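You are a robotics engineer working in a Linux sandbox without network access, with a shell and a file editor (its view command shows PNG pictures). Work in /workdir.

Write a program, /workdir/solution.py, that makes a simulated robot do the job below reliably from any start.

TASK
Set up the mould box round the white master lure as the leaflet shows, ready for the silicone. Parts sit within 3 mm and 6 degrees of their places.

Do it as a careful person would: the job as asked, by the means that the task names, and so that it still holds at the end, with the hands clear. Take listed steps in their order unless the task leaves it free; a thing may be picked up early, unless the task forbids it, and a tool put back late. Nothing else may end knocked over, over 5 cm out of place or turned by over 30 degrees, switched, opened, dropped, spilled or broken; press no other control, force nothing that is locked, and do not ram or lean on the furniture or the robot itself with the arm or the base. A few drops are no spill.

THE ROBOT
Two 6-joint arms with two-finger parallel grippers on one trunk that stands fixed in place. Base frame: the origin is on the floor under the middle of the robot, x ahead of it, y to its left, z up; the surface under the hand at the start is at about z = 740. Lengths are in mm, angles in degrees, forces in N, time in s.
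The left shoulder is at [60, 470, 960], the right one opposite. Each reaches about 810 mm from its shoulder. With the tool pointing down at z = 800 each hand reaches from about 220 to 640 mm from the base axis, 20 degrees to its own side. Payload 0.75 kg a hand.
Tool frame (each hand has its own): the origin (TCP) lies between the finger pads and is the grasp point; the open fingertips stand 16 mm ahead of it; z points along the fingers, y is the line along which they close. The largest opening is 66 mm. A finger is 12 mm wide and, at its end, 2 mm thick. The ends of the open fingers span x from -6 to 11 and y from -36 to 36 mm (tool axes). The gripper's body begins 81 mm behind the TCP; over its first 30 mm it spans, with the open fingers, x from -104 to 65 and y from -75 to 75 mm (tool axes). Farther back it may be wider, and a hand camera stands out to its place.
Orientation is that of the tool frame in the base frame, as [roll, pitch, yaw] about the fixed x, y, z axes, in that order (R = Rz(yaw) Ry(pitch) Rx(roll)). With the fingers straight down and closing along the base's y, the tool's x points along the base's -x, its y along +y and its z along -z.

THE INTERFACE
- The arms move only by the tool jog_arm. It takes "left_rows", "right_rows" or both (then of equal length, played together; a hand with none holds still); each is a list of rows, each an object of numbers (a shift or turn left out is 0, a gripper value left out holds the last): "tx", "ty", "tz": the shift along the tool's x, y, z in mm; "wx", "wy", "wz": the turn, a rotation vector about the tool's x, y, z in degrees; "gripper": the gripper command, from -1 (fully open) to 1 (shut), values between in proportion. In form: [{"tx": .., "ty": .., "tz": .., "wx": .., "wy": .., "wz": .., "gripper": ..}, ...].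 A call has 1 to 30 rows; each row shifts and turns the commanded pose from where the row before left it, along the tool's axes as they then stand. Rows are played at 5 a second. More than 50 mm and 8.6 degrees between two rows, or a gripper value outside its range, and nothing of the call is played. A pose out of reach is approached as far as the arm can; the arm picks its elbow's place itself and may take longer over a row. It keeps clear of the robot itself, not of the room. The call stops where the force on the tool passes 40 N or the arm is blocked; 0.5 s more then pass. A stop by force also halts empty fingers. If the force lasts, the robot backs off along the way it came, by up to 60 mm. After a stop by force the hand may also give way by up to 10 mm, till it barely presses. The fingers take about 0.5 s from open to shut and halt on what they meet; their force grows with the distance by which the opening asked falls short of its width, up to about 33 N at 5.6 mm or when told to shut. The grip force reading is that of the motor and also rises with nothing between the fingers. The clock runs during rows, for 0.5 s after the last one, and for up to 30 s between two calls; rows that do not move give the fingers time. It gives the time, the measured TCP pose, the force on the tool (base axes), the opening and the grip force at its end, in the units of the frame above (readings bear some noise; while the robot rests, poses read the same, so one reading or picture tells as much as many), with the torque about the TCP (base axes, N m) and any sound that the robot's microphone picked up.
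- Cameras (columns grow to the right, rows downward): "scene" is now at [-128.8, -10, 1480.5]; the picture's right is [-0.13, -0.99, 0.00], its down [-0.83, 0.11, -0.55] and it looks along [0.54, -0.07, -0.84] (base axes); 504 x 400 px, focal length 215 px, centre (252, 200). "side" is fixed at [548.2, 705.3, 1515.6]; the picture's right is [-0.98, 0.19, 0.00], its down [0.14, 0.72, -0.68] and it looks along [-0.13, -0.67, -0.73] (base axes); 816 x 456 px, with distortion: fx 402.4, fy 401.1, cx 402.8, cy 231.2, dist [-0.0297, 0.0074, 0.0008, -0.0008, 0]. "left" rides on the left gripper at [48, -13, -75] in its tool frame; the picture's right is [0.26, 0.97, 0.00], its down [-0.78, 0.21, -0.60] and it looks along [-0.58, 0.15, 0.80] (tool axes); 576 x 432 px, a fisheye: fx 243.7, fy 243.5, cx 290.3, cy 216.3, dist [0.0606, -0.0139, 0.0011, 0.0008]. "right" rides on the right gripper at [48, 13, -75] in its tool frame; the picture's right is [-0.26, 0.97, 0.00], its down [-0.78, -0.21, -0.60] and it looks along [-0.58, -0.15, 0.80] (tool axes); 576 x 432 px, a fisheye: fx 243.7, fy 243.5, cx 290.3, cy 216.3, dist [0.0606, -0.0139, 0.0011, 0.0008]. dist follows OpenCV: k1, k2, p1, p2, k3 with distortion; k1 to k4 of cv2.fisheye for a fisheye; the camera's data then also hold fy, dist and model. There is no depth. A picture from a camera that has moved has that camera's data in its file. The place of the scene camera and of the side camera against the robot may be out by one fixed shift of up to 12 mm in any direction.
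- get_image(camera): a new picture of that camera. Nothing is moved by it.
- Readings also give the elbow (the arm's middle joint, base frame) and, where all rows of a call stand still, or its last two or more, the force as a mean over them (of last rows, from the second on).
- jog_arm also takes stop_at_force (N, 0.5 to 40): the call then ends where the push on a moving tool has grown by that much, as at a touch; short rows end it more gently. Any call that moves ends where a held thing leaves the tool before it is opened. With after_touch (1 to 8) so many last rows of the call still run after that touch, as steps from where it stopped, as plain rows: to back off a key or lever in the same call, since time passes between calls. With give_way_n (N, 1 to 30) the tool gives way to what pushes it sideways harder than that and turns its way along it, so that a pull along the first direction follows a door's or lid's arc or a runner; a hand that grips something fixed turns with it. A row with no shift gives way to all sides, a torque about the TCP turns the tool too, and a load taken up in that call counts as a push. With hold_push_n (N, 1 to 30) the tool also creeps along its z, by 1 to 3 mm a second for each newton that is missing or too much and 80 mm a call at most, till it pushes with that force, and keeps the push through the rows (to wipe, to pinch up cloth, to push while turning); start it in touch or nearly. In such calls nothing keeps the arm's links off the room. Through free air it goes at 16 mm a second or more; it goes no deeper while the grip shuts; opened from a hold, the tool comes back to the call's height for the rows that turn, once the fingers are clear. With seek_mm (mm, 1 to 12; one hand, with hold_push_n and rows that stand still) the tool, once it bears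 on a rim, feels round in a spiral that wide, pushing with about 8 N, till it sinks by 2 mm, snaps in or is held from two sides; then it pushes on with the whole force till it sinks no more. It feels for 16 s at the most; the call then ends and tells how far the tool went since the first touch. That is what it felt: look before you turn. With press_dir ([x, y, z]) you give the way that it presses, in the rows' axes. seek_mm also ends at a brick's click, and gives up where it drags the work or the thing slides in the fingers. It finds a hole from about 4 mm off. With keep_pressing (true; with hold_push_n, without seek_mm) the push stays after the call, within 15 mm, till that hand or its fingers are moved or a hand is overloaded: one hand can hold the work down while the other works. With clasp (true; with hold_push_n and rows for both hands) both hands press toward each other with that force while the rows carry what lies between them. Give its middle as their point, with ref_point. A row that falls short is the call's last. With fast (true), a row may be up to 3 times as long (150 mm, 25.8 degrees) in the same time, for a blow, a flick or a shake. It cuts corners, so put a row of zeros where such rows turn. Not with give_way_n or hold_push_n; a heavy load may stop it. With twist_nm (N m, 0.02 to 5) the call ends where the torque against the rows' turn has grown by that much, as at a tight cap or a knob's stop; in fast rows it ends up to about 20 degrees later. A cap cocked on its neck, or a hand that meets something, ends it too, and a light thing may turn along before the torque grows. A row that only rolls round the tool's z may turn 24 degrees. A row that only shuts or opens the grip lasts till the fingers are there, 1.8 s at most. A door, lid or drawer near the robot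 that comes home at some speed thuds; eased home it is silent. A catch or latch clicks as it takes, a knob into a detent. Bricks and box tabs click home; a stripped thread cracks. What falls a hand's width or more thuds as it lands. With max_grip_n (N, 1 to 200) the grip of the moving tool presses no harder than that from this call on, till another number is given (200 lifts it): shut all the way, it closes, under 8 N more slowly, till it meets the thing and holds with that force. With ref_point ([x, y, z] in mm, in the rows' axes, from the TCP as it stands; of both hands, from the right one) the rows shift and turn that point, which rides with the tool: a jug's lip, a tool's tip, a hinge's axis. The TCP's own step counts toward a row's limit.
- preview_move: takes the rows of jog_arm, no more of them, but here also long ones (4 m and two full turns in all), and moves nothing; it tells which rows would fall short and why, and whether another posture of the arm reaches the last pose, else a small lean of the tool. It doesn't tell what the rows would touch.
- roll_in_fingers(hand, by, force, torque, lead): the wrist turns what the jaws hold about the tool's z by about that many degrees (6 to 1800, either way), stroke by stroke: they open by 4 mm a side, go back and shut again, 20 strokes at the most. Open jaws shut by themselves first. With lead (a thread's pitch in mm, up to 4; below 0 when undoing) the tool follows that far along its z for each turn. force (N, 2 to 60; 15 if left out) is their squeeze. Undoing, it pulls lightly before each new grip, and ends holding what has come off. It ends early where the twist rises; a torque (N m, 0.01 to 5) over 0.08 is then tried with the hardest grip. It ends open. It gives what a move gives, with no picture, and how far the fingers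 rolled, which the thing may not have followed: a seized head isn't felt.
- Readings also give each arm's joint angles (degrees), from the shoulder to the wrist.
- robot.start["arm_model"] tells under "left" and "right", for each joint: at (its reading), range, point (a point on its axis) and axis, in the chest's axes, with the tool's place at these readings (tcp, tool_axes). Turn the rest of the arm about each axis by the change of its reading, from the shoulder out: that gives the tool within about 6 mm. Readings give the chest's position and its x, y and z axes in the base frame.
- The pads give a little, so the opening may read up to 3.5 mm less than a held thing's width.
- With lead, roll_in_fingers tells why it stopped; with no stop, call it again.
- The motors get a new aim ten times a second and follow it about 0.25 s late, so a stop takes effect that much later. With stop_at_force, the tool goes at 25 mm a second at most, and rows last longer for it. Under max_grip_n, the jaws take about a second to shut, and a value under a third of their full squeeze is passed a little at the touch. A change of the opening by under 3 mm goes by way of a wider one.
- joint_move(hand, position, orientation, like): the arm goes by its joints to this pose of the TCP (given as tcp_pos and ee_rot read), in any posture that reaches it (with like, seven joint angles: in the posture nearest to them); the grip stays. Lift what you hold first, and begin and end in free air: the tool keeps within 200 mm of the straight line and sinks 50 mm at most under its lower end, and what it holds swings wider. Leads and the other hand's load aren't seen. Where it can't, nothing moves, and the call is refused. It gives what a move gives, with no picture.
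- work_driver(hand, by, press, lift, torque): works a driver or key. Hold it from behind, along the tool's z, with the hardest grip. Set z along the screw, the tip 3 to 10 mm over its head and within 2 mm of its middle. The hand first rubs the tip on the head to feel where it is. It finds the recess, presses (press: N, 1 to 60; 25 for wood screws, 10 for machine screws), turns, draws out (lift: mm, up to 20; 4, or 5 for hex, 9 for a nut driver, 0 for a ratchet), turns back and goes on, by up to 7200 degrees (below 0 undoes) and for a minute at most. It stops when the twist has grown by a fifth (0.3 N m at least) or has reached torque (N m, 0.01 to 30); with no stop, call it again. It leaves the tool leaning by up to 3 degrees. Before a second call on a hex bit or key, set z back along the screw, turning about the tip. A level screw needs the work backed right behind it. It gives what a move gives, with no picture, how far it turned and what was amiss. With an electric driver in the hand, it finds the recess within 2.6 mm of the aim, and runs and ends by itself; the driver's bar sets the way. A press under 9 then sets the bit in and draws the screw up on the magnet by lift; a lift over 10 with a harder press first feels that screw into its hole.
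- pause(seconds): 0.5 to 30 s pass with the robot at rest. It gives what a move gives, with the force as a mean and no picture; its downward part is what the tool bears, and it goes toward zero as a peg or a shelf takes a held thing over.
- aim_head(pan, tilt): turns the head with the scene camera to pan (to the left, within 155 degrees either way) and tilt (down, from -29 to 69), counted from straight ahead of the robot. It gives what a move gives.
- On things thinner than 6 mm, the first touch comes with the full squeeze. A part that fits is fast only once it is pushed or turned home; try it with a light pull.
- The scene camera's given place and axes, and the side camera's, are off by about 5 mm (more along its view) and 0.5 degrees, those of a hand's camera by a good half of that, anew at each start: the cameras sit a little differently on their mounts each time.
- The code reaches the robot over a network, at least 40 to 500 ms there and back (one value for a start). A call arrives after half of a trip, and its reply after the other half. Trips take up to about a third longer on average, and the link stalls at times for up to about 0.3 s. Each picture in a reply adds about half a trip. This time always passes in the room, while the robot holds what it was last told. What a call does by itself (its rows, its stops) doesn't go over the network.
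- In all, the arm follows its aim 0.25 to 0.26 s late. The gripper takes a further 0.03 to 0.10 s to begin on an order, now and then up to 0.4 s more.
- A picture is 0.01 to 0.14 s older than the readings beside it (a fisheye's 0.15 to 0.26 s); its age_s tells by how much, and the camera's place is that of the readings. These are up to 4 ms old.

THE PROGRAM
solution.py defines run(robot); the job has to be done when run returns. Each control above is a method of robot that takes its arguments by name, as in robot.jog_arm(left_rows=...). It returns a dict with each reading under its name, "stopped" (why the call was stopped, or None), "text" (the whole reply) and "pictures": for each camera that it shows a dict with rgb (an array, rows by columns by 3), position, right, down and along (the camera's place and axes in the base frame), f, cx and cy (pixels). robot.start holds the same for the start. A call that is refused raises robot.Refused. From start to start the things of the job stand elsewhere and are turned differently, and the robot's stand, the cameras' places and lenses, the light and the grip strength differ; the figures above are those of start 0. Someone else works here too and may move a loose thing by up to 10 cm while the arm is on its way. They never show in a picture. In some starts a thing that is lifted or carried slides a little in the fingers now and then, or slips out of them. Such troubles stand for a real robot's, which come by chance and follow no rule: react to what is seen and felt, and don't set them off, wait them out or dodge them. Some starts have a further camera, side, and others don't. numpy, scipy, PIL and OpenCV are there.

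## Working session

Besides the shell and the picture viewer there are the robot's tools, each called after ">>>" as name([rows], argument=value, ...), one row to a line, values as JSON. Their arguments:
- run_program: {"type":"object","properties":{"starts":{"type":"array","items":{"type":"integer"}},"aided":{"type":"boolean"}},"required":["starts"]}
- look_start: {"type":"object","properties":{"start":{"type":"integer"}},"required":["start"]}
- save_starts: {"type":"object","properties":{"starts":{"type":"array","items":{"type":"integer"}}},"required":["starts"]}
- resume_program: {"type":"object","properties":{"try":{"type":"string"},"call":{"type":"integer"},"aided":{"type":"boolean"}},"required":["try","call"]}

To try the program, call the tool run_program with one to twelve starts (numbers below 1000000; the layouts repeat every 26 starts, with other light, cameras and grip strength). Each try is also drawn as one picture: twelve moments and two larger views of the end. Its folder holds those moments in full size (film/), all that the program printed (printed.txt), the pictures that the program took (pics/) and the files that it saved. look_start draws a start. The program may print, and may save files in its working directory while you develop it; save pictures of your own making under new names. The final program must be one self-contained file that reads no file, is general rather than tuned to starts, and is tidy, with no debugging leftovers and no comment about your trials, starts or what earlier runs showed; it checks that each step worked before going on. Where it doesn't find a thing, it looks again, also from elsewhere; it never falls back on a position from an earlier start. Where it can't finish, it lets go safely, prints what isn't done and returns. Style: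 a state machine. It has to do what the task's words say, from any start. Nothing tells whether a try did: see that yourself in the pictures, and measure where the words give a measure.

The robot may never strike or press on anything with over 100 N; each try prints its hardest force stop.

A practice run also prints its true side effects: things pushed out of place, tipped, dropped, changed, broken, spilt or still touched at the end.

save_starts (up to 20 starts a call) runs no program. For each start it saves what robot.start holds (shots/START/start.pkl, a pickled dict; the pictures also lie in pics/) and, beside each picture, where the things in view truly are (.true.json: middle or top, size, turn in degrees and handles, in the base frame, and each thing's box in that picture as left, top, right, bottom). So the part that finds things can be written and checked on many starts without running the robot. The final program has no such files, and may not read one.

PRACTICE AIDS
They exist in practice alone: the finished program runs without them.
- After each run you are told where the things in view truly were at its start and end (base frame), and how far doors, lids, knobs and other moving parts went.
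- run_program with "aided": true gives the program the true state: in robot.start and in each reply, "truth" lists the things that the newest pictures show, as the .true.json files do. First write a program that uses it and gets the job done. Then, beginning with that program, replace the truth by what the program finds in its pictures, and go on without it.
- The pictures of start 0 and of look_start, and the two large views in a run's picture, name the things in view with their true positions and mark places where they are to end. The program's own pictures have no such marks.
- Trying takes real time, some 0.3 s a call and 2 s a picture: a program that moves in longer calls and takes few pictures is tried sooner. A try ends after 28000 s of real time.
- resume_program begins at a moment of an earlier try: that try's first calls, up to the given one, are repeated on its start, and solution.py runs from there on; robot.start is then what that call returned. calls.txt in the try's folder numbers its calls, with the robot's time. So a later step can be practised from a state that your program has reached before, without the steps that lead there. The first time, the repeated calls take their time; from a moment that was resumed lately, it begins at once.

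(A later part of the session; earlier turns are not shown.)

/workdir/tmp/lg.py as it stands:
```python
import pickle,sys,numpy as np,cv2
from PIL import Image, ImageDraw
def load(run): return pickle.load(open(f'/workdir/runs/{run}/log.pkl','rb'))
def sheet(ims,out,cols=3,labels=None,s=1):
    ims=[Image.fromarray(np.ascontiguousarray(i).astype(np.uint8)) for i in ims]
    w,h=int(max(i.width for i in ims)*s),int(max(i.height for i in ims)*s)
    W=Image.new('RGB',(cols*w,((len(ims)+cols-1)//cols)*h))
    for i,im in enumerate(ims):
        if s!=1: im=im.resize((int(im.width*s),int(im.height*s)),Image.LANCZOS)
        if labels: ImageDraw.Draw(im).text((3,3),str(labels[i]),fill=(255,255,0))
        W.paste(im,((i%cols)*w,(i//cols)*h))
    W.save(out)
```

```bash
cd /workdir && sed -n 240,460p parts/70_job.py; cat parts/90_dev.py
```

```text
    # ---- the states

    def survey(self):
        views = []
        for arm in self.arms:
            arm.settle(arm.home)
        for arm in self.arms:
            own, side = [], HANDS[arm.hand]
            for x, y, z, yaw, lean in FIRST_LOOKS:
                arm.follow([inverse(arm.hand, pose(rz(side * yaw) @ ry(-lean) @ DOWN, (x, -side * y, z)))])
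                own.append(arm.look())
            arm.follow([arm.home], rest=0)
            calibrate_mount(arm, own)
            arm.tint = table_tint([arm.place_view(view) for view in own])
            views += own
        self.calibration = Calibration(self.arms, rough_landmarks(views))
        self.sight_all(views)
        find_surroundings(self.scene, [view.arm.place_view(view) for view in views])
        for arm in self.arms:
            for _ in range(2):
                views.append(self.look_at(apply(self.scene.pose_of('plate'), PLATE.creases[::8, :3]), (200, 280), [arm], ['plate']))
                self.sight_all(views[-1:])
        points = self.table_points()
        for _ in range(6):
            unseen = points[coverage(self.scene, views, points) < .8]
            if len(unseen) < 6:
                break
            views.append(self.look_at(unseen, (220, 280)))
            self.sight_all(views[-1:])
        views = [view.arm.place_view(view) for view in views]
        for kind in COUNTS:
            if 'wall' not in kind.name:
                self.scene.parts += [Part(kind.name, match.pose) for match in find_parts(self.scene, kind, views, COUNTS[kind])]
        return State.CHOOSE

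    def choose(self):
        self.choices += 1
        if self.choices > MOST_CHOICES or self.setbacks > MOST_SETBACKS:
            return State.FINISH
        if self.unsure:
            return State.INSPECT
        places = self.scene.next_places()
        if not places:
            return State.FINISH
        for self.wanted in COUNTS:
            if self.wanted not in self.sought and len(self.scene.parts_of(self.wanted)) < COUNTS[self.wanted]:
                return State.SEARCH
        self.wanted = places[0].kind
        parts = [part for part in self.scene.parts_of(self.wanted) if not part.place]
        if not parts:
            return State.SEARCH
        found = plan(self.scene, self.arms, parts, places) or plan_clearing(self.scene, self.arms, parts[0])
        if not found:
            self.forget(parts[0])
            raise Setback(f'no way was found to move the {self.wanted.name}')
        self.part, self.place, self.stops = found
        self.drift = np.eye(4)
        return State.APPROACH

    def search(self):
        kind, views, points = self.wanted, [], self.table_points()
        self.sought.add(kind)
        near = norm(points - self.lost.get(kind, np.inf), axis=1) < 140
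        for region, looks, least in [(points[near], 3, .55)] * int(near.any()) + [(points, 4, .55), (points, 4, .5), (points, 4, .42)]:
            self.look_over(region, views, looks)
            missing = COUNTS[kind] - len(self.scene.parts_of(kind))
            found = [match for match in find_parts(self.scene, kind, views, missing, (False, True)) if match.score > least]
            self.scene.parts += [Part(kind.name, match.pose) for match in found]
            if len(found) == missing:
                return State.CHOOSE
        print(f'A {kind.name} was not found.')
        self.setbacks += 5
        return State.CHOOSE

    def approach(self):
        part, stop = self.part, self.stops[0]
        hover, planned = shift(0, 0, RISE) @ stop.tool, part.pose
        roomy = Obstacles(self.scene.things()).from_fingers([hover], FULLY_OPEN) > 10
        if not roomy:
            stop.arm.grip(stop.opening)
        self.travel(stop.arm, hover)
        stop.arm.grip(FULLY_OPEN if roomy else stop.opening)
        view = stop.arm.look()
        match = refit(self.scene, part, [view], 1.2 if part.on == 'walls board' and follow_board(self.scene, part.on, view) else 3.5)
        if match.score < .4:
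            self.forget(part)
            print(f'The {part.kind.name} is not where it was.')
            return State.CHOOSE
        moved = misfit(part.kind, planned, match.pose)
        part.pose = nudge(planned, moved)
        self.stops[0] = stop._replace(pose=part.pose @ inv(planned) @ stop.pose)
        return State.GRASP if norm(moved[:3]) < 7 and norm(moved[3:]) < 12 else State.CHOOSE

    def grasp(self):
        arm, part, stop = self.arm, self.part, self.stops[0]
        arm.grip(stop.opening)
        for height in (30, 16, 5, 0):
            self.slide(shift(0, 0, height) @ stop.tool, free=height > 5)
        view = arm.look()
        match = locate(part.kind.shape, part.pose, [view], upright_spread(part.pose, (1.5, 1.5, .5, .5, .5, 1)), self.scene.things([part]))
        seen = (match.pose if match.score > .4 else part.pose) @ inv(part.pose) @ stop.tool
        for opening in (0, min(FULLY_OPEN, stop.width + 10), 0) if stop.askew.any() else (0,):
            arm.grip(opening)
        if not max(stop.width - 6, 1.5) < arm.opening < min(stop.width + 5 + norm(stop.askew) / 2, FULLY_OPEN - 1):
            raise Setback(f'the {part.kind.name} was not gripped')
        off = at_tip(gap(arm.tool @ shift(TIP), seen @ shift(TIP)) * (1, 0, 1, 0, 1, 0))
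        holds = [off @ at_tip(-stop.askew * share) @ inv(stop.grip) for share in np.linspace(0, 1, 1 + int(norm(stop.askew) / 4))]
        arm.part, arm.hold, part.on = part, holds[0], None
        self.slide(shift(0, 0, RISE) @ arm.tool)
        view = arm.look()
        arm.hold = max(holds, key=lambda hold: merit(self.fit_hold(view, hold, (1, 1, 1, 1.5, 1.5, 1.5))))
        self.check_hold(view)
        return State.CARRY

    def carry(self):
        arm, part = self.arm, self.part
        around, held = Obstacles(self.scene.things([part])), (inv(arm.hold), self.stops[0].width)
        seating = bool(self.place) and len(self.stops) == 2
        goals = self.scene.seats(self.place) if seating else [stop.pose for stop in self.stops[1:2]]
        stop = goals and Station(part.kind, goals, [arm], around, LEAVING, held).cheapest()
        if not stop:
            seating, stop = False, Station(part.kind, free_spots(self.scene, part), [arm], around, LEAVING, held).cheapest()
        stop = stop or self.stops[0]
        self.stops[1:] = [stop]
        self.travel(arm, shift(0, 0, part.kind.rise if seating else RISE) @ stop.tool)
        return State.SEAT if seating else State.SET_DOWN

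    def seat(self):
        part = self.part
        self.seat_pose = inv(self.scene.base_of(self.place)) @ self.stops[1].pose
        self.slide(self.tool_for(self.observe_seat(), part.kind.rims[0] + 9))
        (self.tuck_in if part.kind.name == 'bed' else self.tap_in)(self.observe_seat())
        part.pose, part.on = self.scene.base_of(self.place) @ self.seat_pose, 'plate'
        self.let_go()
        return State.CHECK

    def set_down(self):
        arm, spot = self.arm, self.stops[1].pose
        self.check_hold(arm.look())
        for height in (16, 5, -2):
            self.slide(self.tool_for(spot, height), free=height > 5)
        self.part.pose, self.place = shift(-self.offset(spot)[:2], 0) @ spot, None
        self.let_go()
        return State.CHECK

    def check(self):
        part, place, view = self.part, self.place, self.arm.look()
        if not place:
            match = refit(self.scene, part, [view], 3)
            if match.score < .4:
                self.forget(part)
                raise Setback(f'the {part.kind.name} did not stay where it was set down')
            part.pose = match.pose
            return State.CHOOSE
        match, seated = self.judge(part, [self.on_plate(view)])
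        if not seated:
            self.take_back(part, match)
            raise Setback(f'the {part.kind.name} does not sit in its place')
        if part.kind.name == 'bed':
            part.pose = part.pose @ step(gap(part.pose, match.pose) * FLAT / 2)
        part.place, place.part = place, part
        self.unsure = self.unsure or not self.scene.next_places()
        return State.CHOOSE

    def inspect(self):
        placed, views = [part for part in self.scene.parts if part.place], []
        self.look_over(apply(self.scene.pose_of('plate'), PLATE.creases[::8, :3]), views, 2, (190, 250), ['plate', *placed])
        self.drift = np.eye(4)
        if not any(self.anchor(view) for view in views):
            self.look_over(self.table_points(), views, 4)
            find_plate(self.scene, views)
            raise Setback('the plate is not where it was')
        views = [self.on_plate(view) for view in views]
        for part in placed:
            if not self.judge(part, views)[1]:
                close = self.on_plate(self.look_at(apply(part.pose, part.kind.cloud), (130, 170), but=[part]))
                match, seated = self.judge(part, [close])
                if not seated:
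                    print(f'A {part.kind.name} has left its place.')
                    self.take_back(part, match)
        self.unsure = False
        return State.CHOOSE

    def recover(self):
        arm = self.arm
        if 'room' not in self.scene.fixtures:
            return State.SURVEY
        if arm.part and not self.holding():
            arm.part.pose = arm.tool @ arm.hold
            self.forget(arm.part)
            arm.part = None
        if not arm.part:
            arm.grip(min(FULLY_OPEN, arm.opening + 8))
        arm.slide(arm.tool_at(raised(arm, arm.joints, CRUISE)))
        arm.settle(arm.joints)
        self.place, self.stops = None, self.stops[:1]
        return State.CARRY if arm.part else State.CHOOSE

    def finish(self):
        arm = self.arm
        if arm.part:
            points = apply(arm.tool @ arm.hold, arm.part.kind.cloud)
            drop = (points[:, 2] - np.maximum(Obstacles(self.scene.things([arm.part])).floor(points), TABLE)).min()
            arm.slide(shift(0, 0, -drop) @ arm.tool, free=False)
            arm.grip(min(FULLY_OPEN, arm.opening + 10))
            arm.part = None
        for arm in self.arms:
            arm.slide(arm.tool_at(raised(arm, arm.joints, CRUISE + 40)))
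            arm.follow([arm.home])
        for place in self.scene.places:
            if not place.part:
                print(f'Not done: a {place.kind.name} is not in its place.')
        return State.DONE


def run(robot):
    Job(robot).run()


# ================================================================ DEV ONLY
import resource, pickle, time, os, sys, traceback
np.set_printoptions(suppress=True, linewidth=220, precision=1, floatmode='fixed')
DEV = dict(limit=1500, skip=())
_LOG, _EV, _S = open('log.txt', 'w', buffering=1), [], dict(clock=0, truth=[], calls=0, pics=0, job=None, t0=time.time())
_NAMES = {'parting bed': 'bed', 'master lure': 'lure', 'sprue wedge': 'wedge', 'brass key peg': 'peg', 'grooved corner post': 'post',
          'long mould wall': 'long wall', 'short mould wall': 'short wall', 'mould plate': 'plate'}
_SH = {id(k.shape): n for n, k in KINDS.items()} | {id(s): n for n, s in LANDMARKS.items()} | {id(ROOM): 'room', id(LEAFLET): 'leaflet'}
def _note(*a): print('%6.1f c%d' % (_S['clock'], _S['calls']), *a, file=_LOG)
class _Stop(Exception): pass
class _Proxy:
    def __init__(s, r): s.r, s.start, s.Refused = r, r.start, r.Refused
    def __getattr__(s, n):
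        def call(**k):
            if _S['clock'] > DEV['limit']: raise _Stop()
            r = getattr(s.r, n)(**k); _S['calls'] += 1; _S['clock'] = r.get('clock', _S['clock']); _S['truth'] = r.get('truth') or _S['truth']
            if n == 'get_image': _S['pics'] += 1
            if r.get('stopped') or 'seek_mm' in k or 'short by' in r['text'] or 'heard' in r['text'] or 'sound' in r['text']:
                _note('   !', n, r.get('stopped'), ' / '.join(l for l in r['text'].split('\n') if not l.startswith(('left_', 'right_', 'chest', 'head', 'clock', 'truth')))[:420])
            _EV.append(('call', _S['calls'], n, {a: b for a, b in k.items() if 'rows' not in a}, {a: b for a, b in r.items() if a not in ('pictures', 'text', 'truth')}))
            return r
        return call
def _true(name, T):
    c = [t for t in _S['truth'] if _NAMES.get(t['name']) == name]
    return min(c, key=lambda t: norm(T[:3, 3] - t['centre'])) if c else None
def _rel(name, T):
    """truth of a part against its seat, in the true plate's frame"""
    t, p, P = _true(name, T), _true('plate', T), _S['job'].scene.fixtures['plate'][1]
    if not t or not p: return 'T?'
    return 'TRUE %s t%d' % (np.array(t['centre']) - p['centre'] - (T[:3, 3] - P[:3, 3]), t['tilt'])
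_look = Arm.look
def _look2(s):
    v = _look(s); v.n = _S['pics']; v.call = _S['calls']
    _EV.append(('view', v.n, s.hand, v.joints, v.opening, v.pose.copy(), s.mount, s.tint, cv2.imencode('.jpg', v.rgb, [1, 96])[1], (v.focal, v.centre, v.dist), _S['truth'])); return v
Arm.look = _look2
_locate = locate
def locate(shape, T, views, spread, blockers=(), tries=1):
    m = _locate(shape, T, views, spread, blockers, tries)
    if len(views) == 1 and hasattr(views[0], 'n'): _EV.append(('match', views[0].n, _SH.get(id(shape)), T, m.pose, m.score, m.count, views[0].pose.copy(), spread)); _S['m', _SH.get(id(shape))] = m
    return m
def _wrap(name, after):
    f = getattr(Job, name)
    def g(s, *a, **k):
        _S['job'] = s
        try: r = f(s, *a, **k)
        except Setback as e:
            if name.upper() in State.__members__: _note(name.upper(), 'SETBACK', e, 'p%d' % _S['pics'])
            raise
        after(s, r); return r
    setattr(Job, name, g)
def _sc(n): m = _S.get(('m', n)); return '%.2f/%d' % (m.score, m.count) if m else '-'
def _survey(s, r):
    _note('SURVEY', 'p%d' % _S['pics'], len(s.calibration.sightings), 'sightings', s.calibration.values[:30], 'real %.0f' % (time.time() - _S['t0']), os.cpu_count())
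    for n, (_, T) in s.scene.fixtures.items(): _note('  ', n, T[:3, 3], '%.1f' % heading(T[:, 0]))
    _note('  ', *['%s %s t%.0f;' % (p.kind.name, p.pose[:3, 3].round().astype(int), angle(p.pose[:3, 2], Z)) for p in s.scene.parts])
    _EV.append(('scene', {n: T for n, (_, T) in s.scene.fixtures.items()}, [(p.kind.name, p.pose) for p in s.scene.parts], s.calibration.values))
    s.scene.steps = [st for st in s.scene.steps if st[0].kind.name not in DEV['skip']]
def _choose(s, r):
    if r is State.APPROACH: _note('CHOOSE', s.part.kind.name, s.part.pose[:3, 3], '->', s.place and s.place.poses[0][:2, 3], *['%s tilt%.0f%s o%.0f%s' % (x.arm.hand[0], angle(x.tool[:3, 2], -Z) * np.sign(-x.tool[2, 0]), ' SKEW%s' % x.askew[3:] if x.askew.any() else '', x.opening, apply(x.grip, TIP).round().astype(int)) for x in s.stops])
def _hold(s): return gap(shift(TIP), s.arm.hold @ s.stops[0].grip @ shift(TIP))
def _approach(s, r):
    t = _true(s.part.kind.name, s.part.pose); _note('APPROACH', r.name, 'p%d' % _S['pics'], _sc(s.part.kind.name), s.part.pose[:3, 3], t and t['centre'])
_wrap('survey', _survey); _wrap('choose', _choose); _wrap('approach', _approach)
_wrap('check_hold', lambda s, r: _S.__setitem__('hold', 'hold %s %s o%.1f' % (_hold(s), _sc(s.part.kind.name), s.arm.opening)))
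_wrap('grasp', lambda s, r: _note('GRASP', 'p%d' % _S['pics'], _S['hold'], 'F', s.arm.reply[s.arm.hand + '_grasp_force']))
def _seat(s): return s.scene.base_of(s.place) @ s.seat_pose
_wrap('hover', lambda s, r: _note('    hover', -s.offset(s.drift @ _seat(s))))
_wrap('sink', lambda s, r: _note('    sink ', -s.offset(s.drift @ _seat(s)), 'F', s.arm.reply[s.arm.hand + '_wrist_force']))
_wrap('observe_seat', lambda s, r: _note('  obs p%d' % _S['pics'], -s.offset(r), _sc('plate'), _S['hold'], _rel(s.part.kind.name, _seat(s))))
for _n in ('search', 'carry', 'seat', 'set_down', 'inspect', 'recover', 'finish'): _wrap(_n, lambda s, r, n=_n: n in ('carry', 'seat') or _note(n.upper(), r and r.name, 'p%d' % _S['pics']))
_wrap('check', lambda s, r: _note('CHECK', s.part.kind.name, 'p%d' % _S['pics'], _sc(s.part.kind.name), _rel(s.part.kind.name, s.part.pose)))
_judge = Job.judge
def _judge2(s, part, views):
    m, ok = _judge(s, part, views); off = misfit(part.kind, m.pose, part.pose)
    _note('  judge', part.kind.name, ok, '%.2f/%d' % (m.score, m.count), -off, np.array(foot_moves(part.kind, part.pose, off)), _sc('plate'), _rel(part.kind.name, part.pose)); return m, ok
Job.judge = _judge2
_slide = Job.slide
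def _slide2(s, tool, **k):
    _slide(s, tool, **k)
    if sys._getframe(1).f_code.co_name == 'tuck_in': _note('    tuck', gap(s.drift @ _seat(s), s.arm.tool @ s.arm.hold), 'F', s.arm.reply[s.arm.hand + '_wrist_force'], 'o', s.arm.opening, s.arm.reply[s.arm.hand + '_grasp_force'])
Job.slide = _slide2
def run(robot):
    try: Job(_Proxy(robot)).run()
    except _Stop: _note('TIME UP')
    except Exception: _note(traceback.format_exc()); print(traceback.format_exc()[-150:])
    finally:
        pickle.dump(_EV, open('ev.pkl', 'wb')); j = _S['job']
        print('placed', sum(p.part is not None for p in j.scene.places), 'clock', _S['clock'], 'real %.0f cpu %.0f' % (time.time() - _S['t0'], time.process_time()), 'pics', _S['pics'], 'MB', resource.getrusage(0).ru_maxrss // 1024)
```

View /workdir/start0/pics/000_side.png

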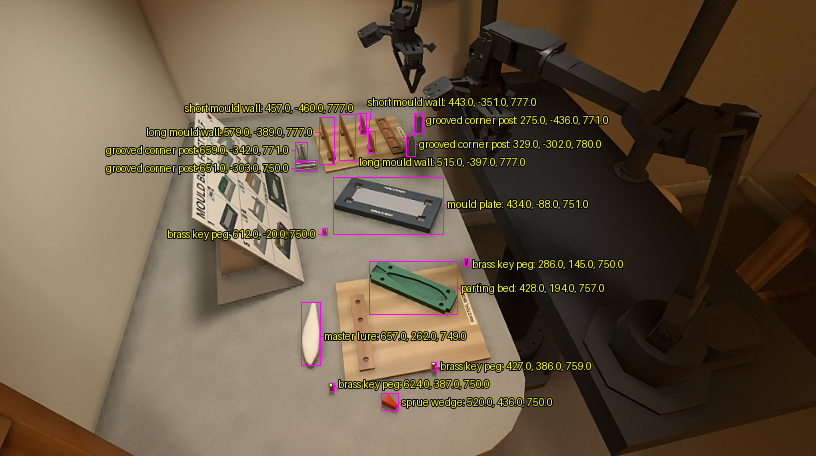

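```bash
cd /workdir && cat runs/015_start13/log.txt | cut -c1-230 | grep -v "hover\|sink" | head -130; cat tmp/lib.py tmp/ev.py tmp/p1.py
```

```text
  78.8 c41 SURVEY p17 26 sightings [-0.7  0.2 -0.2  2.9 -0.3 -3.6 -0.0  1.2  0.6 -0.2 -0.1  0.0  0.0 -0.1  0.1 -0.9 -0.2  0.4  1.4  0.2 -2.0  0.1 -1.1  1.9 -0.0  0.0 -0.0 -0.2  0.1 -0.2] real 171 2
  78.8 c41    robot [0.0 0.0 0.0] 0.0
  78.8 c41    plate [470.2 -74.0 751.2] 98.8
  78.8 c41    parts board [441.8 252.1 749.0] 2.1
  78.8 c41    walls board [ 460.9 -358.6  749.0] 0.9
  78.8 c41    room [ 244.0 -648.2  740.0] -0.3
  78.8 c41    leaflet [673.7 -94.3 740.0] -3.8
  78.8 c41    short wall [ 445 -304  777] t0; short wall [ 447 -414  777] t0; long wall [ 511 -358  777] t0; long wall [ 576 -357  777] t0; bed [315 -92 748] t0; lure [731 345 752] t3; wedge [501 160 759] t0; peg [452 283 760] t0;
  78.8 c41 CHOOSE bed [315.2 -91.7 747.9] -> [0.0 0.0] r tilt-0 o66[ 0  0 -1] r tilt0 o66[ 0  0 -1]
 109.9 c44 APPROACH GRASP p18 0.90/299 [315.0 -91.8 747.8] [315.0, -90.0, 748.0]
 119.2 c52 GRASP p20 hold [-1.0  0.1 -1.2  0.2 -0.5 -0.0] 0.87/270 o57.8 F 30.0
 123.2 c54   obs p21 [-0.4 -0.9 41.3 -0.1  0.1 -0.2] 0.98/30 hold [-1.1  0.0 -1.3  0.2 -0.2  0.0] 0.85/268 o57.8 TRUE [ 0.0  0.0 42.0] t1
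 125.4 c56   obs p22 [ 0.4 -0.7 10.8  0.0  0.1  0.2] 0.99/89 hold [-1.0  0.0 -1.4  0.4 -0.3  0.0] 0.88/268 o57.8 TRUE [ 0.0  0.0 11.0] t1
 127.3 c57     tuck [-2.8  3.3  9.3  4.0  2.0  0.1] F [-14.9, -13.9, 0.5] o 57.8 29.9
 128.4 c58     tuck [-2.2  2.4  5.0  3.9  1.8  0.0] F [0.7, 0.6, 3.8] o 57.8 30.1
 130.7 c60     tuck [ 0.2  1.0  1.2  3.8  1.4 -0.0] F [-12.5, -17.8, 2.7] o 58.1 3.7
 132.5 c61     tuck [ 0.7 -1.3 -0.1  3.6  0.6 -0.0] F [2.3, 3.2, 15.5] o 58.1 2.6
 133.8 c62     tuck [ 4.0 -0.9 -0.7  0.4  0.4  0.4] F [11.9, 11.7, -2.8] o 58.1 3.3
 137.2 c65   judge bed True 0.88/281 [ 0.4 -0.2  0.4  0.4 -0.8  0.0] [0.6 1.2] 0.97/151 TRUE [0.0 1.0 0.0] t0
 137.2 c65 CHECK bed p23 0.88/281 TRUE [-0.2  1.1  0.0] t0
 137.2 c65 CHOOSE lure [731.3 344.9 751.6] -> [-9.5  1.7] l tilt-32 SKEW[-16.1   0.8  25.3] o63[-12   0  -4] l tilt-35 o52[-12   0  -4] r tilt0 o52[-12   0  -4] r tilt0 o46[-12   0  -4]
 150.2 c68 APPROACH GRASP p24 0.74/158 [731.8 347.1 748.8] [729.0, 350.0, 749.0]
 164.8 c79 GRASP p26 hold [  0.5  -0.5   4.2   4.0   6.2 -10.8] 0.86/127 o36.7 F 29.8
 179.1 c86 SET_DOWN CHECK p27
 179.1 c87 CHECK lure p28 0.88/156 TRUE [0.1 0.8 1.0] t2
 179.1 c87 CHOOSE lure [338.1  19.2 748.3] -> [-9.5  1.7] r tilt-0 o52[-12   0  -4] r tilt0 o46[-12   0  -4]
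 191.1 c90 APPROACH GRASP p29 0.85/156 [339.8  20.8 749.0] [338.0, 23.0, 749.0]
 202.3 c99 GRASP p31 hold [ 0.2 -0.1 -0.5 -0.0  0.0 -0.2] 0.79/140 o34.7 F 30.5
 206.8 c101   obs p32 [ 0.5 -1.5 45.6 -0.1 -0.2  0.1] 0.98/129 hold [ 0.3  0.0 -0.7  0.1  0.0 -0.2] 0.84/139 o34.7 TRUE [-0.0 -1.3 45.0] t0
 208.8 c103   obs p33 [ 0.7 -0.0 16.5  0.1 -0.1 -0.1] 0.98/112 hold [ 0.4  0.0 -0.9  0.1 -0.1 -0.1] 0.84/138 o34.7 TRUE [ 1.0 -0.3 16.0] t1
 219.6 c110   judge lure True 0.91/145 [-1.3  0.2  0.6 -1.6 -0.9 -0.5] [1.7 2.1] 0.97/162 TRUE [-1.1  0.7 -1.0] t2
 219.6 c110 CHECK lure p34 0.91/145 TRUE [-1.1  0.7 -1.0] t2
 219.6 c110 CHOOSE wedge [501.2 160.3 758.7] -> [83.9  0.0] l tilt-10 o33[2 0 0] l tilt-10 o27[2 0 0]
 230.1 c114 APPROACH GRASP p35 0.66/100 [500.6 160.6 758.4] [500.0, 163.0, 759.0]
 241.0 c123 GRASP p37 hold [0.2 0.2 0.3 0.1 0.1 0.1] 0.88/81 o16.7 F 30.1
 249.4 c126   obs p38 [ 0.0 -0.4 44.5  0.1  0.1  0.1] 0.96/90 hold [ 0.2  0.2  0.4  0.2  0.1 -0.1] 0.73/74 o16.7 TRUE [ 0.3 -0.7 45.5] t0
 251.3 c128   obs p39 [ 0.2 -0.2 15.6 -0.0  0.0  0.4] 0.98/75 hold [ 0.1  0.2  0.4  0.3  0.1 -0.2] 0.78/70 o16.7 TRUE [ 0.3 -0.7 16.5] t0
 259.4 c134   judge wedge True 0.77/91 [-0.5  0.9  0.9 -0.3  1.2 -0.1] [1.1 1.0] 0.96/93 TRUE [-0.7  0.3  0.5] t0
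 259.4 c134 CHECK wedge p40 0.77/91 TRUE [-0.7  0.3  0.5] t0
 259.4 c134 CHOOSE peg [626.9 -39.1 750.3] -> [-79.0 -19.0] r tilt40 o24[0 0 2] r tilt40 o18[0 0 2]
 274.3 c138 APPROACH GRASP p41 0.95/43 [626.4 -39.7 750.2] [626.0, -35.0, 750.0]
 284.9 c147 GRASP p43 hold [-1.1 -0.1  1.3 -0.1 -5.2  0.4] 0.89/27 o7.4 F 30.1
 289.8 c149   obs p44 [ 1.2 -2.2 45.9 -0.0 -0.4  0.0] 0.92/168 hold [-0.8 -0.3  1.3 -0.0 -5.2  0.3] 0.79/28 o7.6 TRUE [ 1.3 -3.0 46.0] t5
 291.7 c151   obs p45 [-0.5 -0.4 17.2  0.1 -0.1  0.0] 0.86/157 hold [-0.7 -0.3  1.4 -0.0 -5.2  0.3] 0.93/28 o7.6 TRUE [ 0.3 -1.0 17.0] t5
 295.2 c154   obs p46 [ 1.3  1.2  6.5 -7.4  1.9 -0.0] 0.85/157 hold [-0.8 -0.5  2.9 -0.7  2.7  1.6] 0.94/18 o7.6 TRUE [ 1.3 -0.0  8.0] t5
 300.7 c158   obs p47 [ 0.2  0.2  7.3  0.1 -0.4  0.0] 0.88/192 hold [-0.9 -0.5  2.8 -0.7  2.7  1.6] 0.83/18 o7.6 TRUE [ 0.3 -1.0  9.0] t3
 311.8 c165   judge peg True 0.83/31 [-0.1 -0.7 -0.4 -0.1  0.0 -0.0] [ 0.7 -0.4] 0.95/166 TRUE [ 0.3 -0.0  0.0] t0
 311.8 c165 CHECK peg p48 0.83/31 TRUE [ 0.3 -0.0  0.0] t0
 311.8 c165 CHOOSE peg [ 607.2 -127.9  750.2] -> [-79.0  19.0] r tilt20 o24[0 0 2] r tilt20 o18[0 0 2]
 320.6 c168 APPROACH GRASP p49 0.89/46 [ 607.2 -128.6  750.1] [607.0, -124.0, 750.0]
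 331.1 c177 GRASP p51 hold [ 0.2 -0.2  1.0  0.0 -2.9 -0.4] 0.97/29 o7.6 F 29.8
 334.6 c179   obs p52 [-0.4  0.9 47.0  0.0 -0.0 -0.0] 0.66/216 hold [ 0.3 -0.1  1.1  0.0 -2.9 -0.4] 0.79/29 o7.6 TRUE [37.8  6.1  0.0] t0
 336.5 c181   obs p53 [-0.1  0.1 18.0  0.0 -0.3 -0.0] 0.62/187 hold [ 0.4 -0.2  1.1  0.0 -2.8 -0.4] 0.87/30 o7.6 TRUE [ 0.8 -0.9 19.0] t3
 345.6 c187   judge peg True 0.79/37 [ 0.5 -0.0  0.1  0.0  0.0 -0.0] [0.4 0.1] 0.81/164 TRUE [0.8 0.1 0.0] t0
 345.6 c187 CHECK peg p54 0.79/37 TRUE [0.8 0.1 0.0] t0
 345.6 c187 CHOOSE peg [346.4 154.6 759.5] -> [ 66.2 -19.0] l tilt15 o24[0 0 2] l tilt15 o18[0 0 2]
 356.7 c191 APPROACH GRASP p55 0.90/48 [347.0 154.7 761.0] [346.0, 157.0, 759.0]
 367.4 c200 GRASP p57 hold [-0.8 -0.1  0.1 -0.0 -0.1  0.0] 1.00/20 o7.4 F 29.6
 371.6 c202   obs p58 [-0.2  0.7 41.6  0.5  0.2 -0.0] 0.96/139 hold [-0.9 -0.1  0.1  0.0 -0.2 -0.0] 0.86/22 o7.4 TRUE [-0.3  0.7 40.0] t2
 373.6 c204   obs p59 [-0.6 -0.1 16.2 -0.1  0.2 -0.0] 0.98/127 hold [-0.6 -0.1  0.2 -0.0 -0.2  0.0] 0.90/21 o7.4 TRUE [-0.3 -0.3 15.0] t1
 381.9 c210   judge peg True 0.76/39 [ 0.6 -0.7  0.3  0.3  0.1 -0.0] [0.9 0.3] 0.96/126 TRUE [ 0.7 -0.3  0.0] t0
 381.9 c210 CHECK peg p60 0.76/39 TRUE [ 0.7 -0.3  0.0] t0
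 381.9 c210 CHOOSE peg [452.1 282.6 759.9] -> [66.2 19.0] l tilt10 o24[0 0 2] l tilt10 o18[0 0 2]
 388.5 c213 APPROACH GRASP p61 0.91/47 [451.9 282.8 760.0] [450.0, 285.0, 759.0]
 399.3 c222 GRASP p63 hold [-0.1  0.0 -1.5  0.0  0.3 -0.0] 1.00/19 o7.6 F 30.4
 403.5 c224   obs p64 [ 1.1  0.6 42.8  0.2 -0.3 -0.0] 0.93/176 hold [-0.2 -0.1 -1.5 -0.0  0.3  0.0] 0.84/20 o7.6 TRUE [38.2  5.8  0.0] t0
 405.5 c226   obs p65 [-0.3 -0.8 17.2  0.0  0.0 -0.0] 0.93/156 hold [-0.2 -0.1 -1.5 -0.1  0.2  0.0] 0.94/20 o7.6 TRUE [-0.8 -0.2 16.0] t1
 410.9 c230   obs p66 [-0.8  0.7  7.4  0.0  0.6  0.0] 0.95/125 hold [-0.1 -0.1 -1.5 -0.1  0.2  0.1] 0.96/13 o7.6 TRUE [-0.8  0.8  8.0] t1
 422.8 c238   judge peg True 0.62/39 [ 0.7 -0.5  0.3 -0.1 -0.0 -0.0] [0.8 0.3] 0.92/158 TRUE [ 0.2 -0.2  0.0] t0
 422.8 c238 CHECK peg p67 0.62/39 TRUE [ 0.2 -0.2  0.0] t0
 422.8 c238 CHOOSE post [ 627.8 -188.5  749.2] -> [103.0 -32.0] r tilt35 o36[ 0  0 19] r tilt-55 o30[ 0  0 19]
 434.9 c242 APPROACH GRASP p68 0.61/178 [ 628.3 -187.8  749.1] [628.0, -183.0, 750.0]
 446.1 c251 GRASP p70 hold [-0.9 -0.0 -1.5  0.0 -0.3 -0.3] 0.84/137 o19.3 F 29.9
 453.1 c253   obs p71 [-1.6  0.3 43.4  0.3 -0.3  0.2] 0.96/136 hold [-1.2  0.0 -1.6 -0.1 -0.1 -0.4] 0.70/137 o19.3 TRUE [-1.9  0.2 43.8] t180
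 454.9 c255   obs p72 [-0.7 -1.3 31.4 -0.2  0.3  0.1] 0.96/120 hold [-1.2  0.1 -1.6 -0.2 -0.0 -0.4] 0.70/136 o19.3 TRUE [-0.9 -0.8 31.8] t180
 461.9 c260   obs p73 [-0.1  2.9 10.9  0.6  0.1  0.5] 0.92/97 hold [-1.1  0.1 -1.7 -0.2 -0.0 -0.4] 0.69/137 o19.3 TRUE [-0.9  3.2 11.8] t179
 467.3 c264   obs p74 [ 0.7  0.9 10.4  0.3 -0.5  0.1] 0.95/100 hold [-1.1  0.2 -1.6 -0.3  0.2 -0.3] 0.71/125 o19.3 TRUE [ 0.1  1.2 10.8] t180
 477.4 c271   judge post True 0.78/141 [-0.4  0.5 -0.4  0.9 -0.4  0.4] [ 1.0 -0.3] 0.95/130 TRUE [-0.9  0.2 -0.2] t180
 477.4 c271 CHECK post p75 0.78/141 TRUE [-0.9  0.2 -0.2] t180
 477.4 c271 CHOOSE post [ 267.1 -421.0  771.0] -> [103.0  32.0] r tilt-15 o36[ 0  0 13] r tilt-15 o30[ 0  0 13]
 486.0 c274 APPROACH GRASP p76 0.71/168 [ 267.3 -421.2  770.9] [269.0, -419.0, 771.0]
 496.7 c283 GRASP p78 hold [ 0.0 -0.1  0.4 -0.2  0.3  0.1] 0.62/165 o19.3 F 29.6
 504.8 c286   obs p79 [-2.2 -1.0 41.6 -0.4  0.1  0.1] 0.97/110 hold [-0.0 -0.1  0.4 -0.4  0.4 -0.1] 0.68/171 o19.3 TRUE [-2.8 -1.5 41.8] t1
 506.5 c288   obs p80 [-1.7 -0.4 31.3 -0.1  0.1 -0.1] 0.98/93 hold [-0.0 -0.1  0.4 -0.5  0.5 -0.1] 0.66/171 o19.3 TRUE [-1.8 -0.5 31.8] t1
 516.0 c295   judge post True 0.68/152 [-0.1 -0.6  0.3 -0.2  0.5 -0.1] [0.8 0.4] 0.95/133 TRUE [ 0.2 -0.5 -0.2] t0
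 516.0 c295 CHECK post p81 0.68/152 TRUE [ 0.2 -0.5 -0.2] t0
 516.0 c295 CHOOSE post [ 338.2 -458.6  779.7] -> [-103.0   32.0] r tilt-5 o36[ 0  0 13] r tilt-5 o30[ 0  0 13]
 523.8 c298 APPROACH GRASP p82 0.85/158 [ 338.2 -458.5  779.7] [340.0, -456.0, 780.0]
 535.3 c307 GRASP p84 hold [ 0.2 -0.1  0.4 -0.4  0.1 -0.3] 0.70/172 o19.3 F 30.0
 540.0 c309   obs p85 [-1.6  0.3 44.4  0.2 -0.1 -0.3] 0.75/195 hold [ 0.3  0.1  0.2 -0.6  0.6 -0.3] 0.71/179 o19.3 TRUE [-0.1 -0.2 45.8] t0
 541.7 c311   obs p86 [ 0.8 -1.0 33.3  0.2  0.3 -0.0] 0.70/176 hold [ 0.5  0.2  0.2 -0.8  0.9 -0.4] 0.67/181 o19.3 TRUE [ 2.9 -1.2 34.8] t0
 551.4 c318   judge post True 0.63/168 [0.5 0.1 0.7 0.5 0.2 0.9] [0.7 0.8] 0.72/244 TRUE [ 1.9 -0.2 -0.2] t0
 551.4 c318 CHECK post p87 0.63/168 TRUE [ 1.9 -0.2 -0.2] t0
 551.4 c318 CHOOSE post [ 437.5 -518.3  770.8] -> [-103.0  -32.0] r tilt0 o36[ 0  0 13] r tilt0 o30[ 0  0 13]
 558.1 c321 APPROACH GRASP p88 0.74/161 [ 437.4 -519.0  771.0] [440.0, -515.0, 771.0]
 568.8 c330 GRASP p90 hold [ 0.5 -0.1 -0.5 -0.1  0.3 -0.3] 0.63/184 o19.3 F 30.3
 573.9 c332   obs p91 [-0.6  0.9 45.2  0.4  0.3  0.4] 0.87/94 hold [ 0.5 -0.1 -0.6 -0.3  0.5 -0.9] 0.66/185 o19.3 TRUE [ 0.8  1.5 45.8] t0
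 575.5 c334   obs p92 [ 0.4 -0.7 33.9 -0.0  0.0  0.7] 0.89/88 hold [ 0.6  0.0 -0.6 -0.4  0.6 -1.3] 0.68/186 o19.3 TRUE [ 1.8 -0.5 33.8] t0
 587.1 c342   judge post True 0.66/160 [-1.0  0.2  0.4 -0.3  0.7  0.3] [1.4 0.5] 0.90/96 TRUE [ 0.8 -0.5 -0.2] t0
 587.1 c342 CHECK post p93 0.66/160 TRUE [ 0.8 -0.5 -0.2] t0
 587.1 c342 CHOOSE long wall [ 510.9 -357.8  777.0] -> [  0.0 -32.0] r tilt-15 o21[ 0  0 10] r tilt-15 o15[ 0  0 10]
 593.2 c345 APPROACH GRASP p94 0.97/231 [ 509.9 -357.8  777.5] [512.0, -354.0, 777.0]
 604.3 c354 GRASP p96 hold [-0.2 -0.0  0.0  0.1  0.0  0.4] 0.99/82 o4.0 F 30.1
 612.5 c357   obs p97 [-0.6 -0.3 61.9 -0.1 -0.3  0.0] 0.95/80 hold [-0.2  0.1 -0.0 -0.4  0.1  0.3] 0.97/93 o4.0 TRUE [-0.6 -0.2 61.8] t0
 614.3 c359   obs p98 [-0.6 -0.7 61.0 -0.2  0.0  0.1] 0.93/80 hold [-0.2  0.1 -0.1 -0.3  0.1  0.3] 0.97/94 o4.0 TRUE [-0.6 -0.2 60.8] t0
 627.0 c368   judge long wall True 0.94/176 [ 0.7  0.1  0.6  0.1 -1.2 -0.1] [1.3 0.7] 0.95/79 TRUE [0.4 0.8 0.8] t0
 627.0 c368 CHECK long wall p99 0.94/176 TRUE [0.4 0.8 0.8] t0
 627.0 c368 CHOOSE long wall [ 575.0 -357.0  777.0] -> [ 0.0 32.0] r tilt0 o21[ 0  0 10] r tilt0 o15[ 0  0 10]
 635.1 c371 APPROACH GRASP p100 0.96/196 [ 575.0 -357.8  776.8] [577.0, -352.0, 777.0]
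 646.3 c380 GRASP p102 hold [-0.1  0.3  9.3 -0.2 -4.3 -0.0] 0.94/84 o4.0 F 29.8
 650.8 c382   obs p103 [-0.3 -1.0 63.6 -0.3  0.2  0.3] 0.81/43 hold [-0.1  0.5  9.3 -0.4 -4.2 -0.3] 0.96/84 o4.0 TRUE [ 0.6 -1.8 60.8] t5
 652.6 c384   obs p104 [-0.1  0.0 61.1  0.0  0.2 -0.0] 0.79/43 hold [-0.1  0.5  9.3 -0.5 -4.2 -0.4] 0.95/84 o4.0 TRUE [ 1.6 -0.8 57.8] t4
 664.9 c393   judge long wall True 0.92/111 [ 0.1  0.1  0.3 -0.2 -0.1 -0.4] [0.8 0.6] 0.87/43 TRUE [0.6 1.2 0.8] t0
 664.9 c393 CHECK long wall p105 0.92/111 TRUE [0.6 1.2 0.8] t0
 664.9 c393 CHOOSE short wall [ 444.0 -304.3  777.0] -> [103.0   0.0] r tilt25 o21[ 0  0 10] r tilt25 o15[ 0  0 10]
 670.5 c396 APPROACH GRASP p106 0.74/153 [ 444.2 -303.4  777.1] [446.0, -300.0, 777.0]
 681.4 c405 GRASP p108 hold [-1.2 -0.1 -0.6  0.2 -0.1  0.1] 0.63/123 o4.0 F 30.3
 687.6 c407   obs p109 [ 1.2  0.8 61.1 -0.2  0.5  0.4] 0.56/137 hold [-1.0 -0.1 -0.6  0.1 -0.1 -0.0] 0.63/124 o4.0 TRUE [-2.3 -0.6 62.8] t0
 689.5 c409   obs p110 [ 0.3  1.7 65.6  0.9 -0.0 -0.0] 0.63/117 hold [-0.9 -0.1 -0.7 -0.1  0.0  0.2] 0.66/125 o4.0 TRUE [-3.3  0.4 67.8] t1
 696.2 c414   obs p111 [ 3.4  1.8 47.5  1.1 -0.8  0.9] 0.64/92 hold [-0.8 -0.1 -0.7 -0.2  0.2 -0.1] 0.67/114 o4.0 TRUE [-0.3  0.4 50.8] t1
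 705.1 c420   obs p112 [ 2.7  1.9 47.9  0.1 -0.8  0.4] 0.62/103 hold [-0.8 -0.1 -0.8 -0.3  0.4 -0.3] 0.62/109 o4.0 TRUE [-1.3  0.4 50.8] t1
 710.2 c424   obs p113 [ 0.9  1.9 46.1 -0.5  5.4 -0.3] 0.62/97 hold [ 0.5  0.0 -1.9 -0.3  7.0  0.3] 0.60/112 o4.0 TRUE [-1.3  0.4 48.8] t5
 715.2 c428   obs p114 [ 3.5  2.3 49.0  0.4 -0.8  0.1] 0.95/45 hold [ 0.4  0.0 -2.0 -0.3  7.2  0.4] 0.65/117 o4.0 TRUE [ 0.7  0.4 50.8] t0
 720.4 c432   obs p115 [ 3.2  2.4 48.5  0.5 -1.0  0.5] 0.88/43 hold [ 0.5 -0.1 -2.1 -0.2  7.4  0.3] 0.66/118 o4.0 TRUE [ 0.7  0.4 50.8] t0
 733.0 c441   judge short wall True 0.89/37 [-0.2  0.3 -0.2 -0.2  0.1  0.5] [ 0.6 -0.1] 0.73/58 TRUE [-0.7 -0.7  0.8] t0
 733.0 c441 CHECK short wall p116 0.89/37 TRUE [-0.7 -0.7  0.8] t0
 733.0 c441 CHOOSE short wall [ 445.6 -414.3  777.0] -> [-103.0    0.0] r tilt0 o21[ 0  0 10] r tilt0 o15[ 0  0 10]
 741.0 c444 APPROACH GRASP p117 0.63/133 [ 445.9 -413.9  777.0] [448.0, -410.0, 777.0]
 751.8 c453 GRASP p119 hold [ 1.1 -0.0 -1.0 -0.1  0.1  0.3] 0.62/101 o4.0 F 30.3
 756.7 c455   obs p120 [-4.1 -0.6 65.0  0.3 -0.1 -0.1] 0.87/75 hold [ 1.1  0.0 -1.1 -0.6  0.0  0.2] 0.29/98 o4.0 TRUE [-2.3 -1.3 64.8] t0
import glob,os,sys,pickle,time
sys.path.insert(0,'/workdir/tmp')
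for _f in sorted(glob.glob('/workdir/parts/[0-8]*.py')): exec(compile(open(_f).read(),_f,'exec'))
from lg import load,sheet
np.set_printoptions(suppress=True,linewidth=200,precision=2)
def reading(r,h): return pose(Rotation.from_euler('xyz', r[h + '_ee_rot'], degrees=True).as_matrix(), r[h + '_tcp_pos'])
def draw(v,items,z=2,im=None,col=(255,0,255),blockers=(),gam=.8):
    if im is None: im=cv2.resize((255*(v.rgb/255.)**gam).astype(np.uint8),None,fx=z,fy=z,interpolation=cv2.INTER_CUBIC)
    for shape,T in items:
        for p in Edges(v,shape,T,blockers,3000).pixels: cv2.circle(im,tuple(np.round(((p+.5)*z-.5)*16).astype(int)),10,col,-1,cv2.LINE_AA,4)
    return im
def crop(im,uv,r,z):
    M=np.array([[z,0,(r-uv[0])*z],[0,z,(r-uv[1])*z]],float); return cv2.warpAffine(im,M,(int(2*r*z),int(2*r*z)),flags=cv2.INTER_CUBIC)
def zoom(v,items,at,r,size=340,blockers=(),gam=.8):
    uv=v.project(np.array(at,float)); z=size/2/r; im=crop((255*(v.rgb/255.)**gam).astype(np.uint8),uv,r,z)
    for k,(shape,T) in enumerate(items):
        for p in Edges(v,shape,T,blockers,3000).pixels: cv2.circle(im,tuple(np.round((p-uv+r)*z*16).astype(int)),10,[(255,0,255),(0,255,255),(0,255,0),(255,255,0)][k%4],-1,cv2.LINE_AA,4)
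    return im
"""usage: ev.py RUN p1 p2 ... [z=zoom r=radius]  -> tmp/a.png : logged views with the fits drawn"""
import sys; sys.path.insert(0,'/workdir/tmp')
from lib import *
class FakeArm:
    def __init__(s,hand,mount,tint): s.hand,s.mount,s.tint=hand,mount,tint
    def place_view(s,v): return v
SH={n:k.shape for n,k in KINDS.items()}|LANDMARKS|{'room':ROOM,'leaflet':LEAFLET}
def events(run): return pickle.load(open(f'/workdir/runs/{run}/ev.pkl','rb'))
def mkview(e):
    _,n,hand,joints,opening,P,mount,tint,jpg,(f,c,d),truth=e
    v=View(dict(rgb=cv2.imdecode(jpg,1),f=f[0],fy=f[1],cx=c[0],cy=c[1],model='fisheye',dist=d,right=P[:3,0],down=P[:3,1],along=P[:3,2],position=P[:3,3]))
    v.arm,v.joints,v.opening,v.mount,v.n,v.truth=FakeArm(hand,mount,tint),joints,opening,mount,n,truth
    return v
def views_of(ev): return {e[1]:e for e in ev if e[0]=='view'}
def show(spec,out='/workdir/tmp/a.png',r=None,cols=3,plain=False,size=480):
    ims,labs=[],[]
    for run,ns in spec:
        ev=events(run); V=views_of(ev)
        for n in ns:
            if n not in V: continue
            v=mkview(V[n]); last={}
            for e in ev:
                if e[0]=='match' and e[1]==n and e[2]: last[e[2]]=e
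            items=[] if plain else [(SH[k],v.pose@inv(e[7])@e[4]) for k,e in last.items()]
            if r: ims.append(zoom(v,items,apply(v.tool,TIP),r,size))
            else:
                im=None
                for i,it in enumerate(items): im=draw(v,[it],1,im,[(255,0,255),(0,255,255),(0,255,0),(255,255,0)][i%4])
                ims.append(im if im is not None else draw(v,[],1))
            labs.append(f'{run} p{n} {v.arm.hand} '+' '.join('%s %.2f/%d'%(k,e[5],e[6]) for k,e in last.items()))
    sheet(ims,out,cols,labs)
if __name__=='__main__':
    spec,kw=[],{}
    for a in sys.argv[1:]:
        if '=' in a: k,x=a.split('='); kw[k]=eval(x)
        elif 'start' in a: spec.append((a,[]))
        else: spec[-1][1].append(int(a))
    show(spec,**kw)
from off import *
import json
from scipy.spatial.transform import Rotation
def truth(s):
    T={}
    for c in ['side','scene','left','right']:
        for t in json.load(open(f'/workdir/shots/{s}/pics/000_{c}.true.json'))['things']: T[(t['name'],tuple(t['centre']))]=t
    return list(T.values())
KN={'parting bed':'bed','master lure':'lure','sprue wedge':'wedge','brass key peg':'peg','grooved corner post':'post','long mould wall':'long wall','short mould wall':'short wall'}
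def tpose(t): return pose(rz(t['yaw'])@(ry(90) if t['tilt']>60 else np.eye(3)),t['centre'])
def scene_of(s):
    T=truth(s); sc=Scene(); pl=[t for t in T if t['name']=='mould plate'][0]
    if os.path.exists('fix%d.pkl'%s):
        A,V,C=pickle.load(open('boot%d.pkl'%s,'rb')); F=pickle.load(open('fix%d.pkl'%s,'rb')); sc.fixtures|={n:(dict(LANDMARKS,room=ROOM,leaflet=LEAFLET)[n],F[n][1]) for n in F}
    else:
        L=[t for t in T if 'long' in t['name']]; L.sort(key=lambda t:t['centre'][0]); y=L[0]['yaw']+90
        sc.fixtures|={'room':(ROOM,shift(247,-720,740)),'walls board':(WALLS_BOARD,pose(rz(y),(*L[0]['centre'][:2],749))@shift(-50,0,0))}
    sc.fixtures['plate']=(PLATE,pose(rz(pl['yaw']),(*pl['centre'][:2],TABLE+PLATE_TOP)))
    sc.parts=[Part(KN[t['name']],tpose(t)) for t in T if t['name'] in KN]
    return sc
if __name__=='__main__':
  st=pickle.load(open('/workdir/shots/0/start.pkl','rb')); arms=[Arm(Fake(st),h) for h in HANDS]
  for s in map(int,sys.argv[1:]):
    sc=scene_of(s); txt=[]; t0=time.time()
    for places in sc.steps:
        k=places[0].kind; w=[]
        while any(p.part is None for p in places):
            r=plan(sc,arms,[p for p in sc.parts if p.kind is k and not p.place],[p for p in places if p.part is None])
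            if r is None:
                c=plan_clearing(sc,arms,[p for p in sc.parts if p.kind is k and not p.place][0])
                if c: c[0].pose=c[2][-1].pose; w.append('CLEAR(%s %s)'%(c[0].kind.name,c[0].pose[:2,3].round())); continue
                w.append('NONE'); part=[p for p in sc.parts if p.kind is k and not p.place][0]; place=[p for p in places if p.part is None][0]; part.pose=sc.seats(place)[0]
            else:
                part,place,stops=r; cost=0; part.pose=stops[-1].pose; w.append(''.join(x.arm.hand[0] for x in stops[::2])+'%d'%max(angle(x.tool[:3,2],-Z) for x in stops)+''.join('s%.0f'%norm(x.askew) for x in stops if x.askew.any())+'E'*int(k.name=='post' and stops[0].width>60))
            part.place,place.part=place,part
        txt.append(k.name[:4]+' '+' '.join(w))
    print(s,'%.0fs'%(time.time()-t0),' | '.join(txt),flush=True)
```

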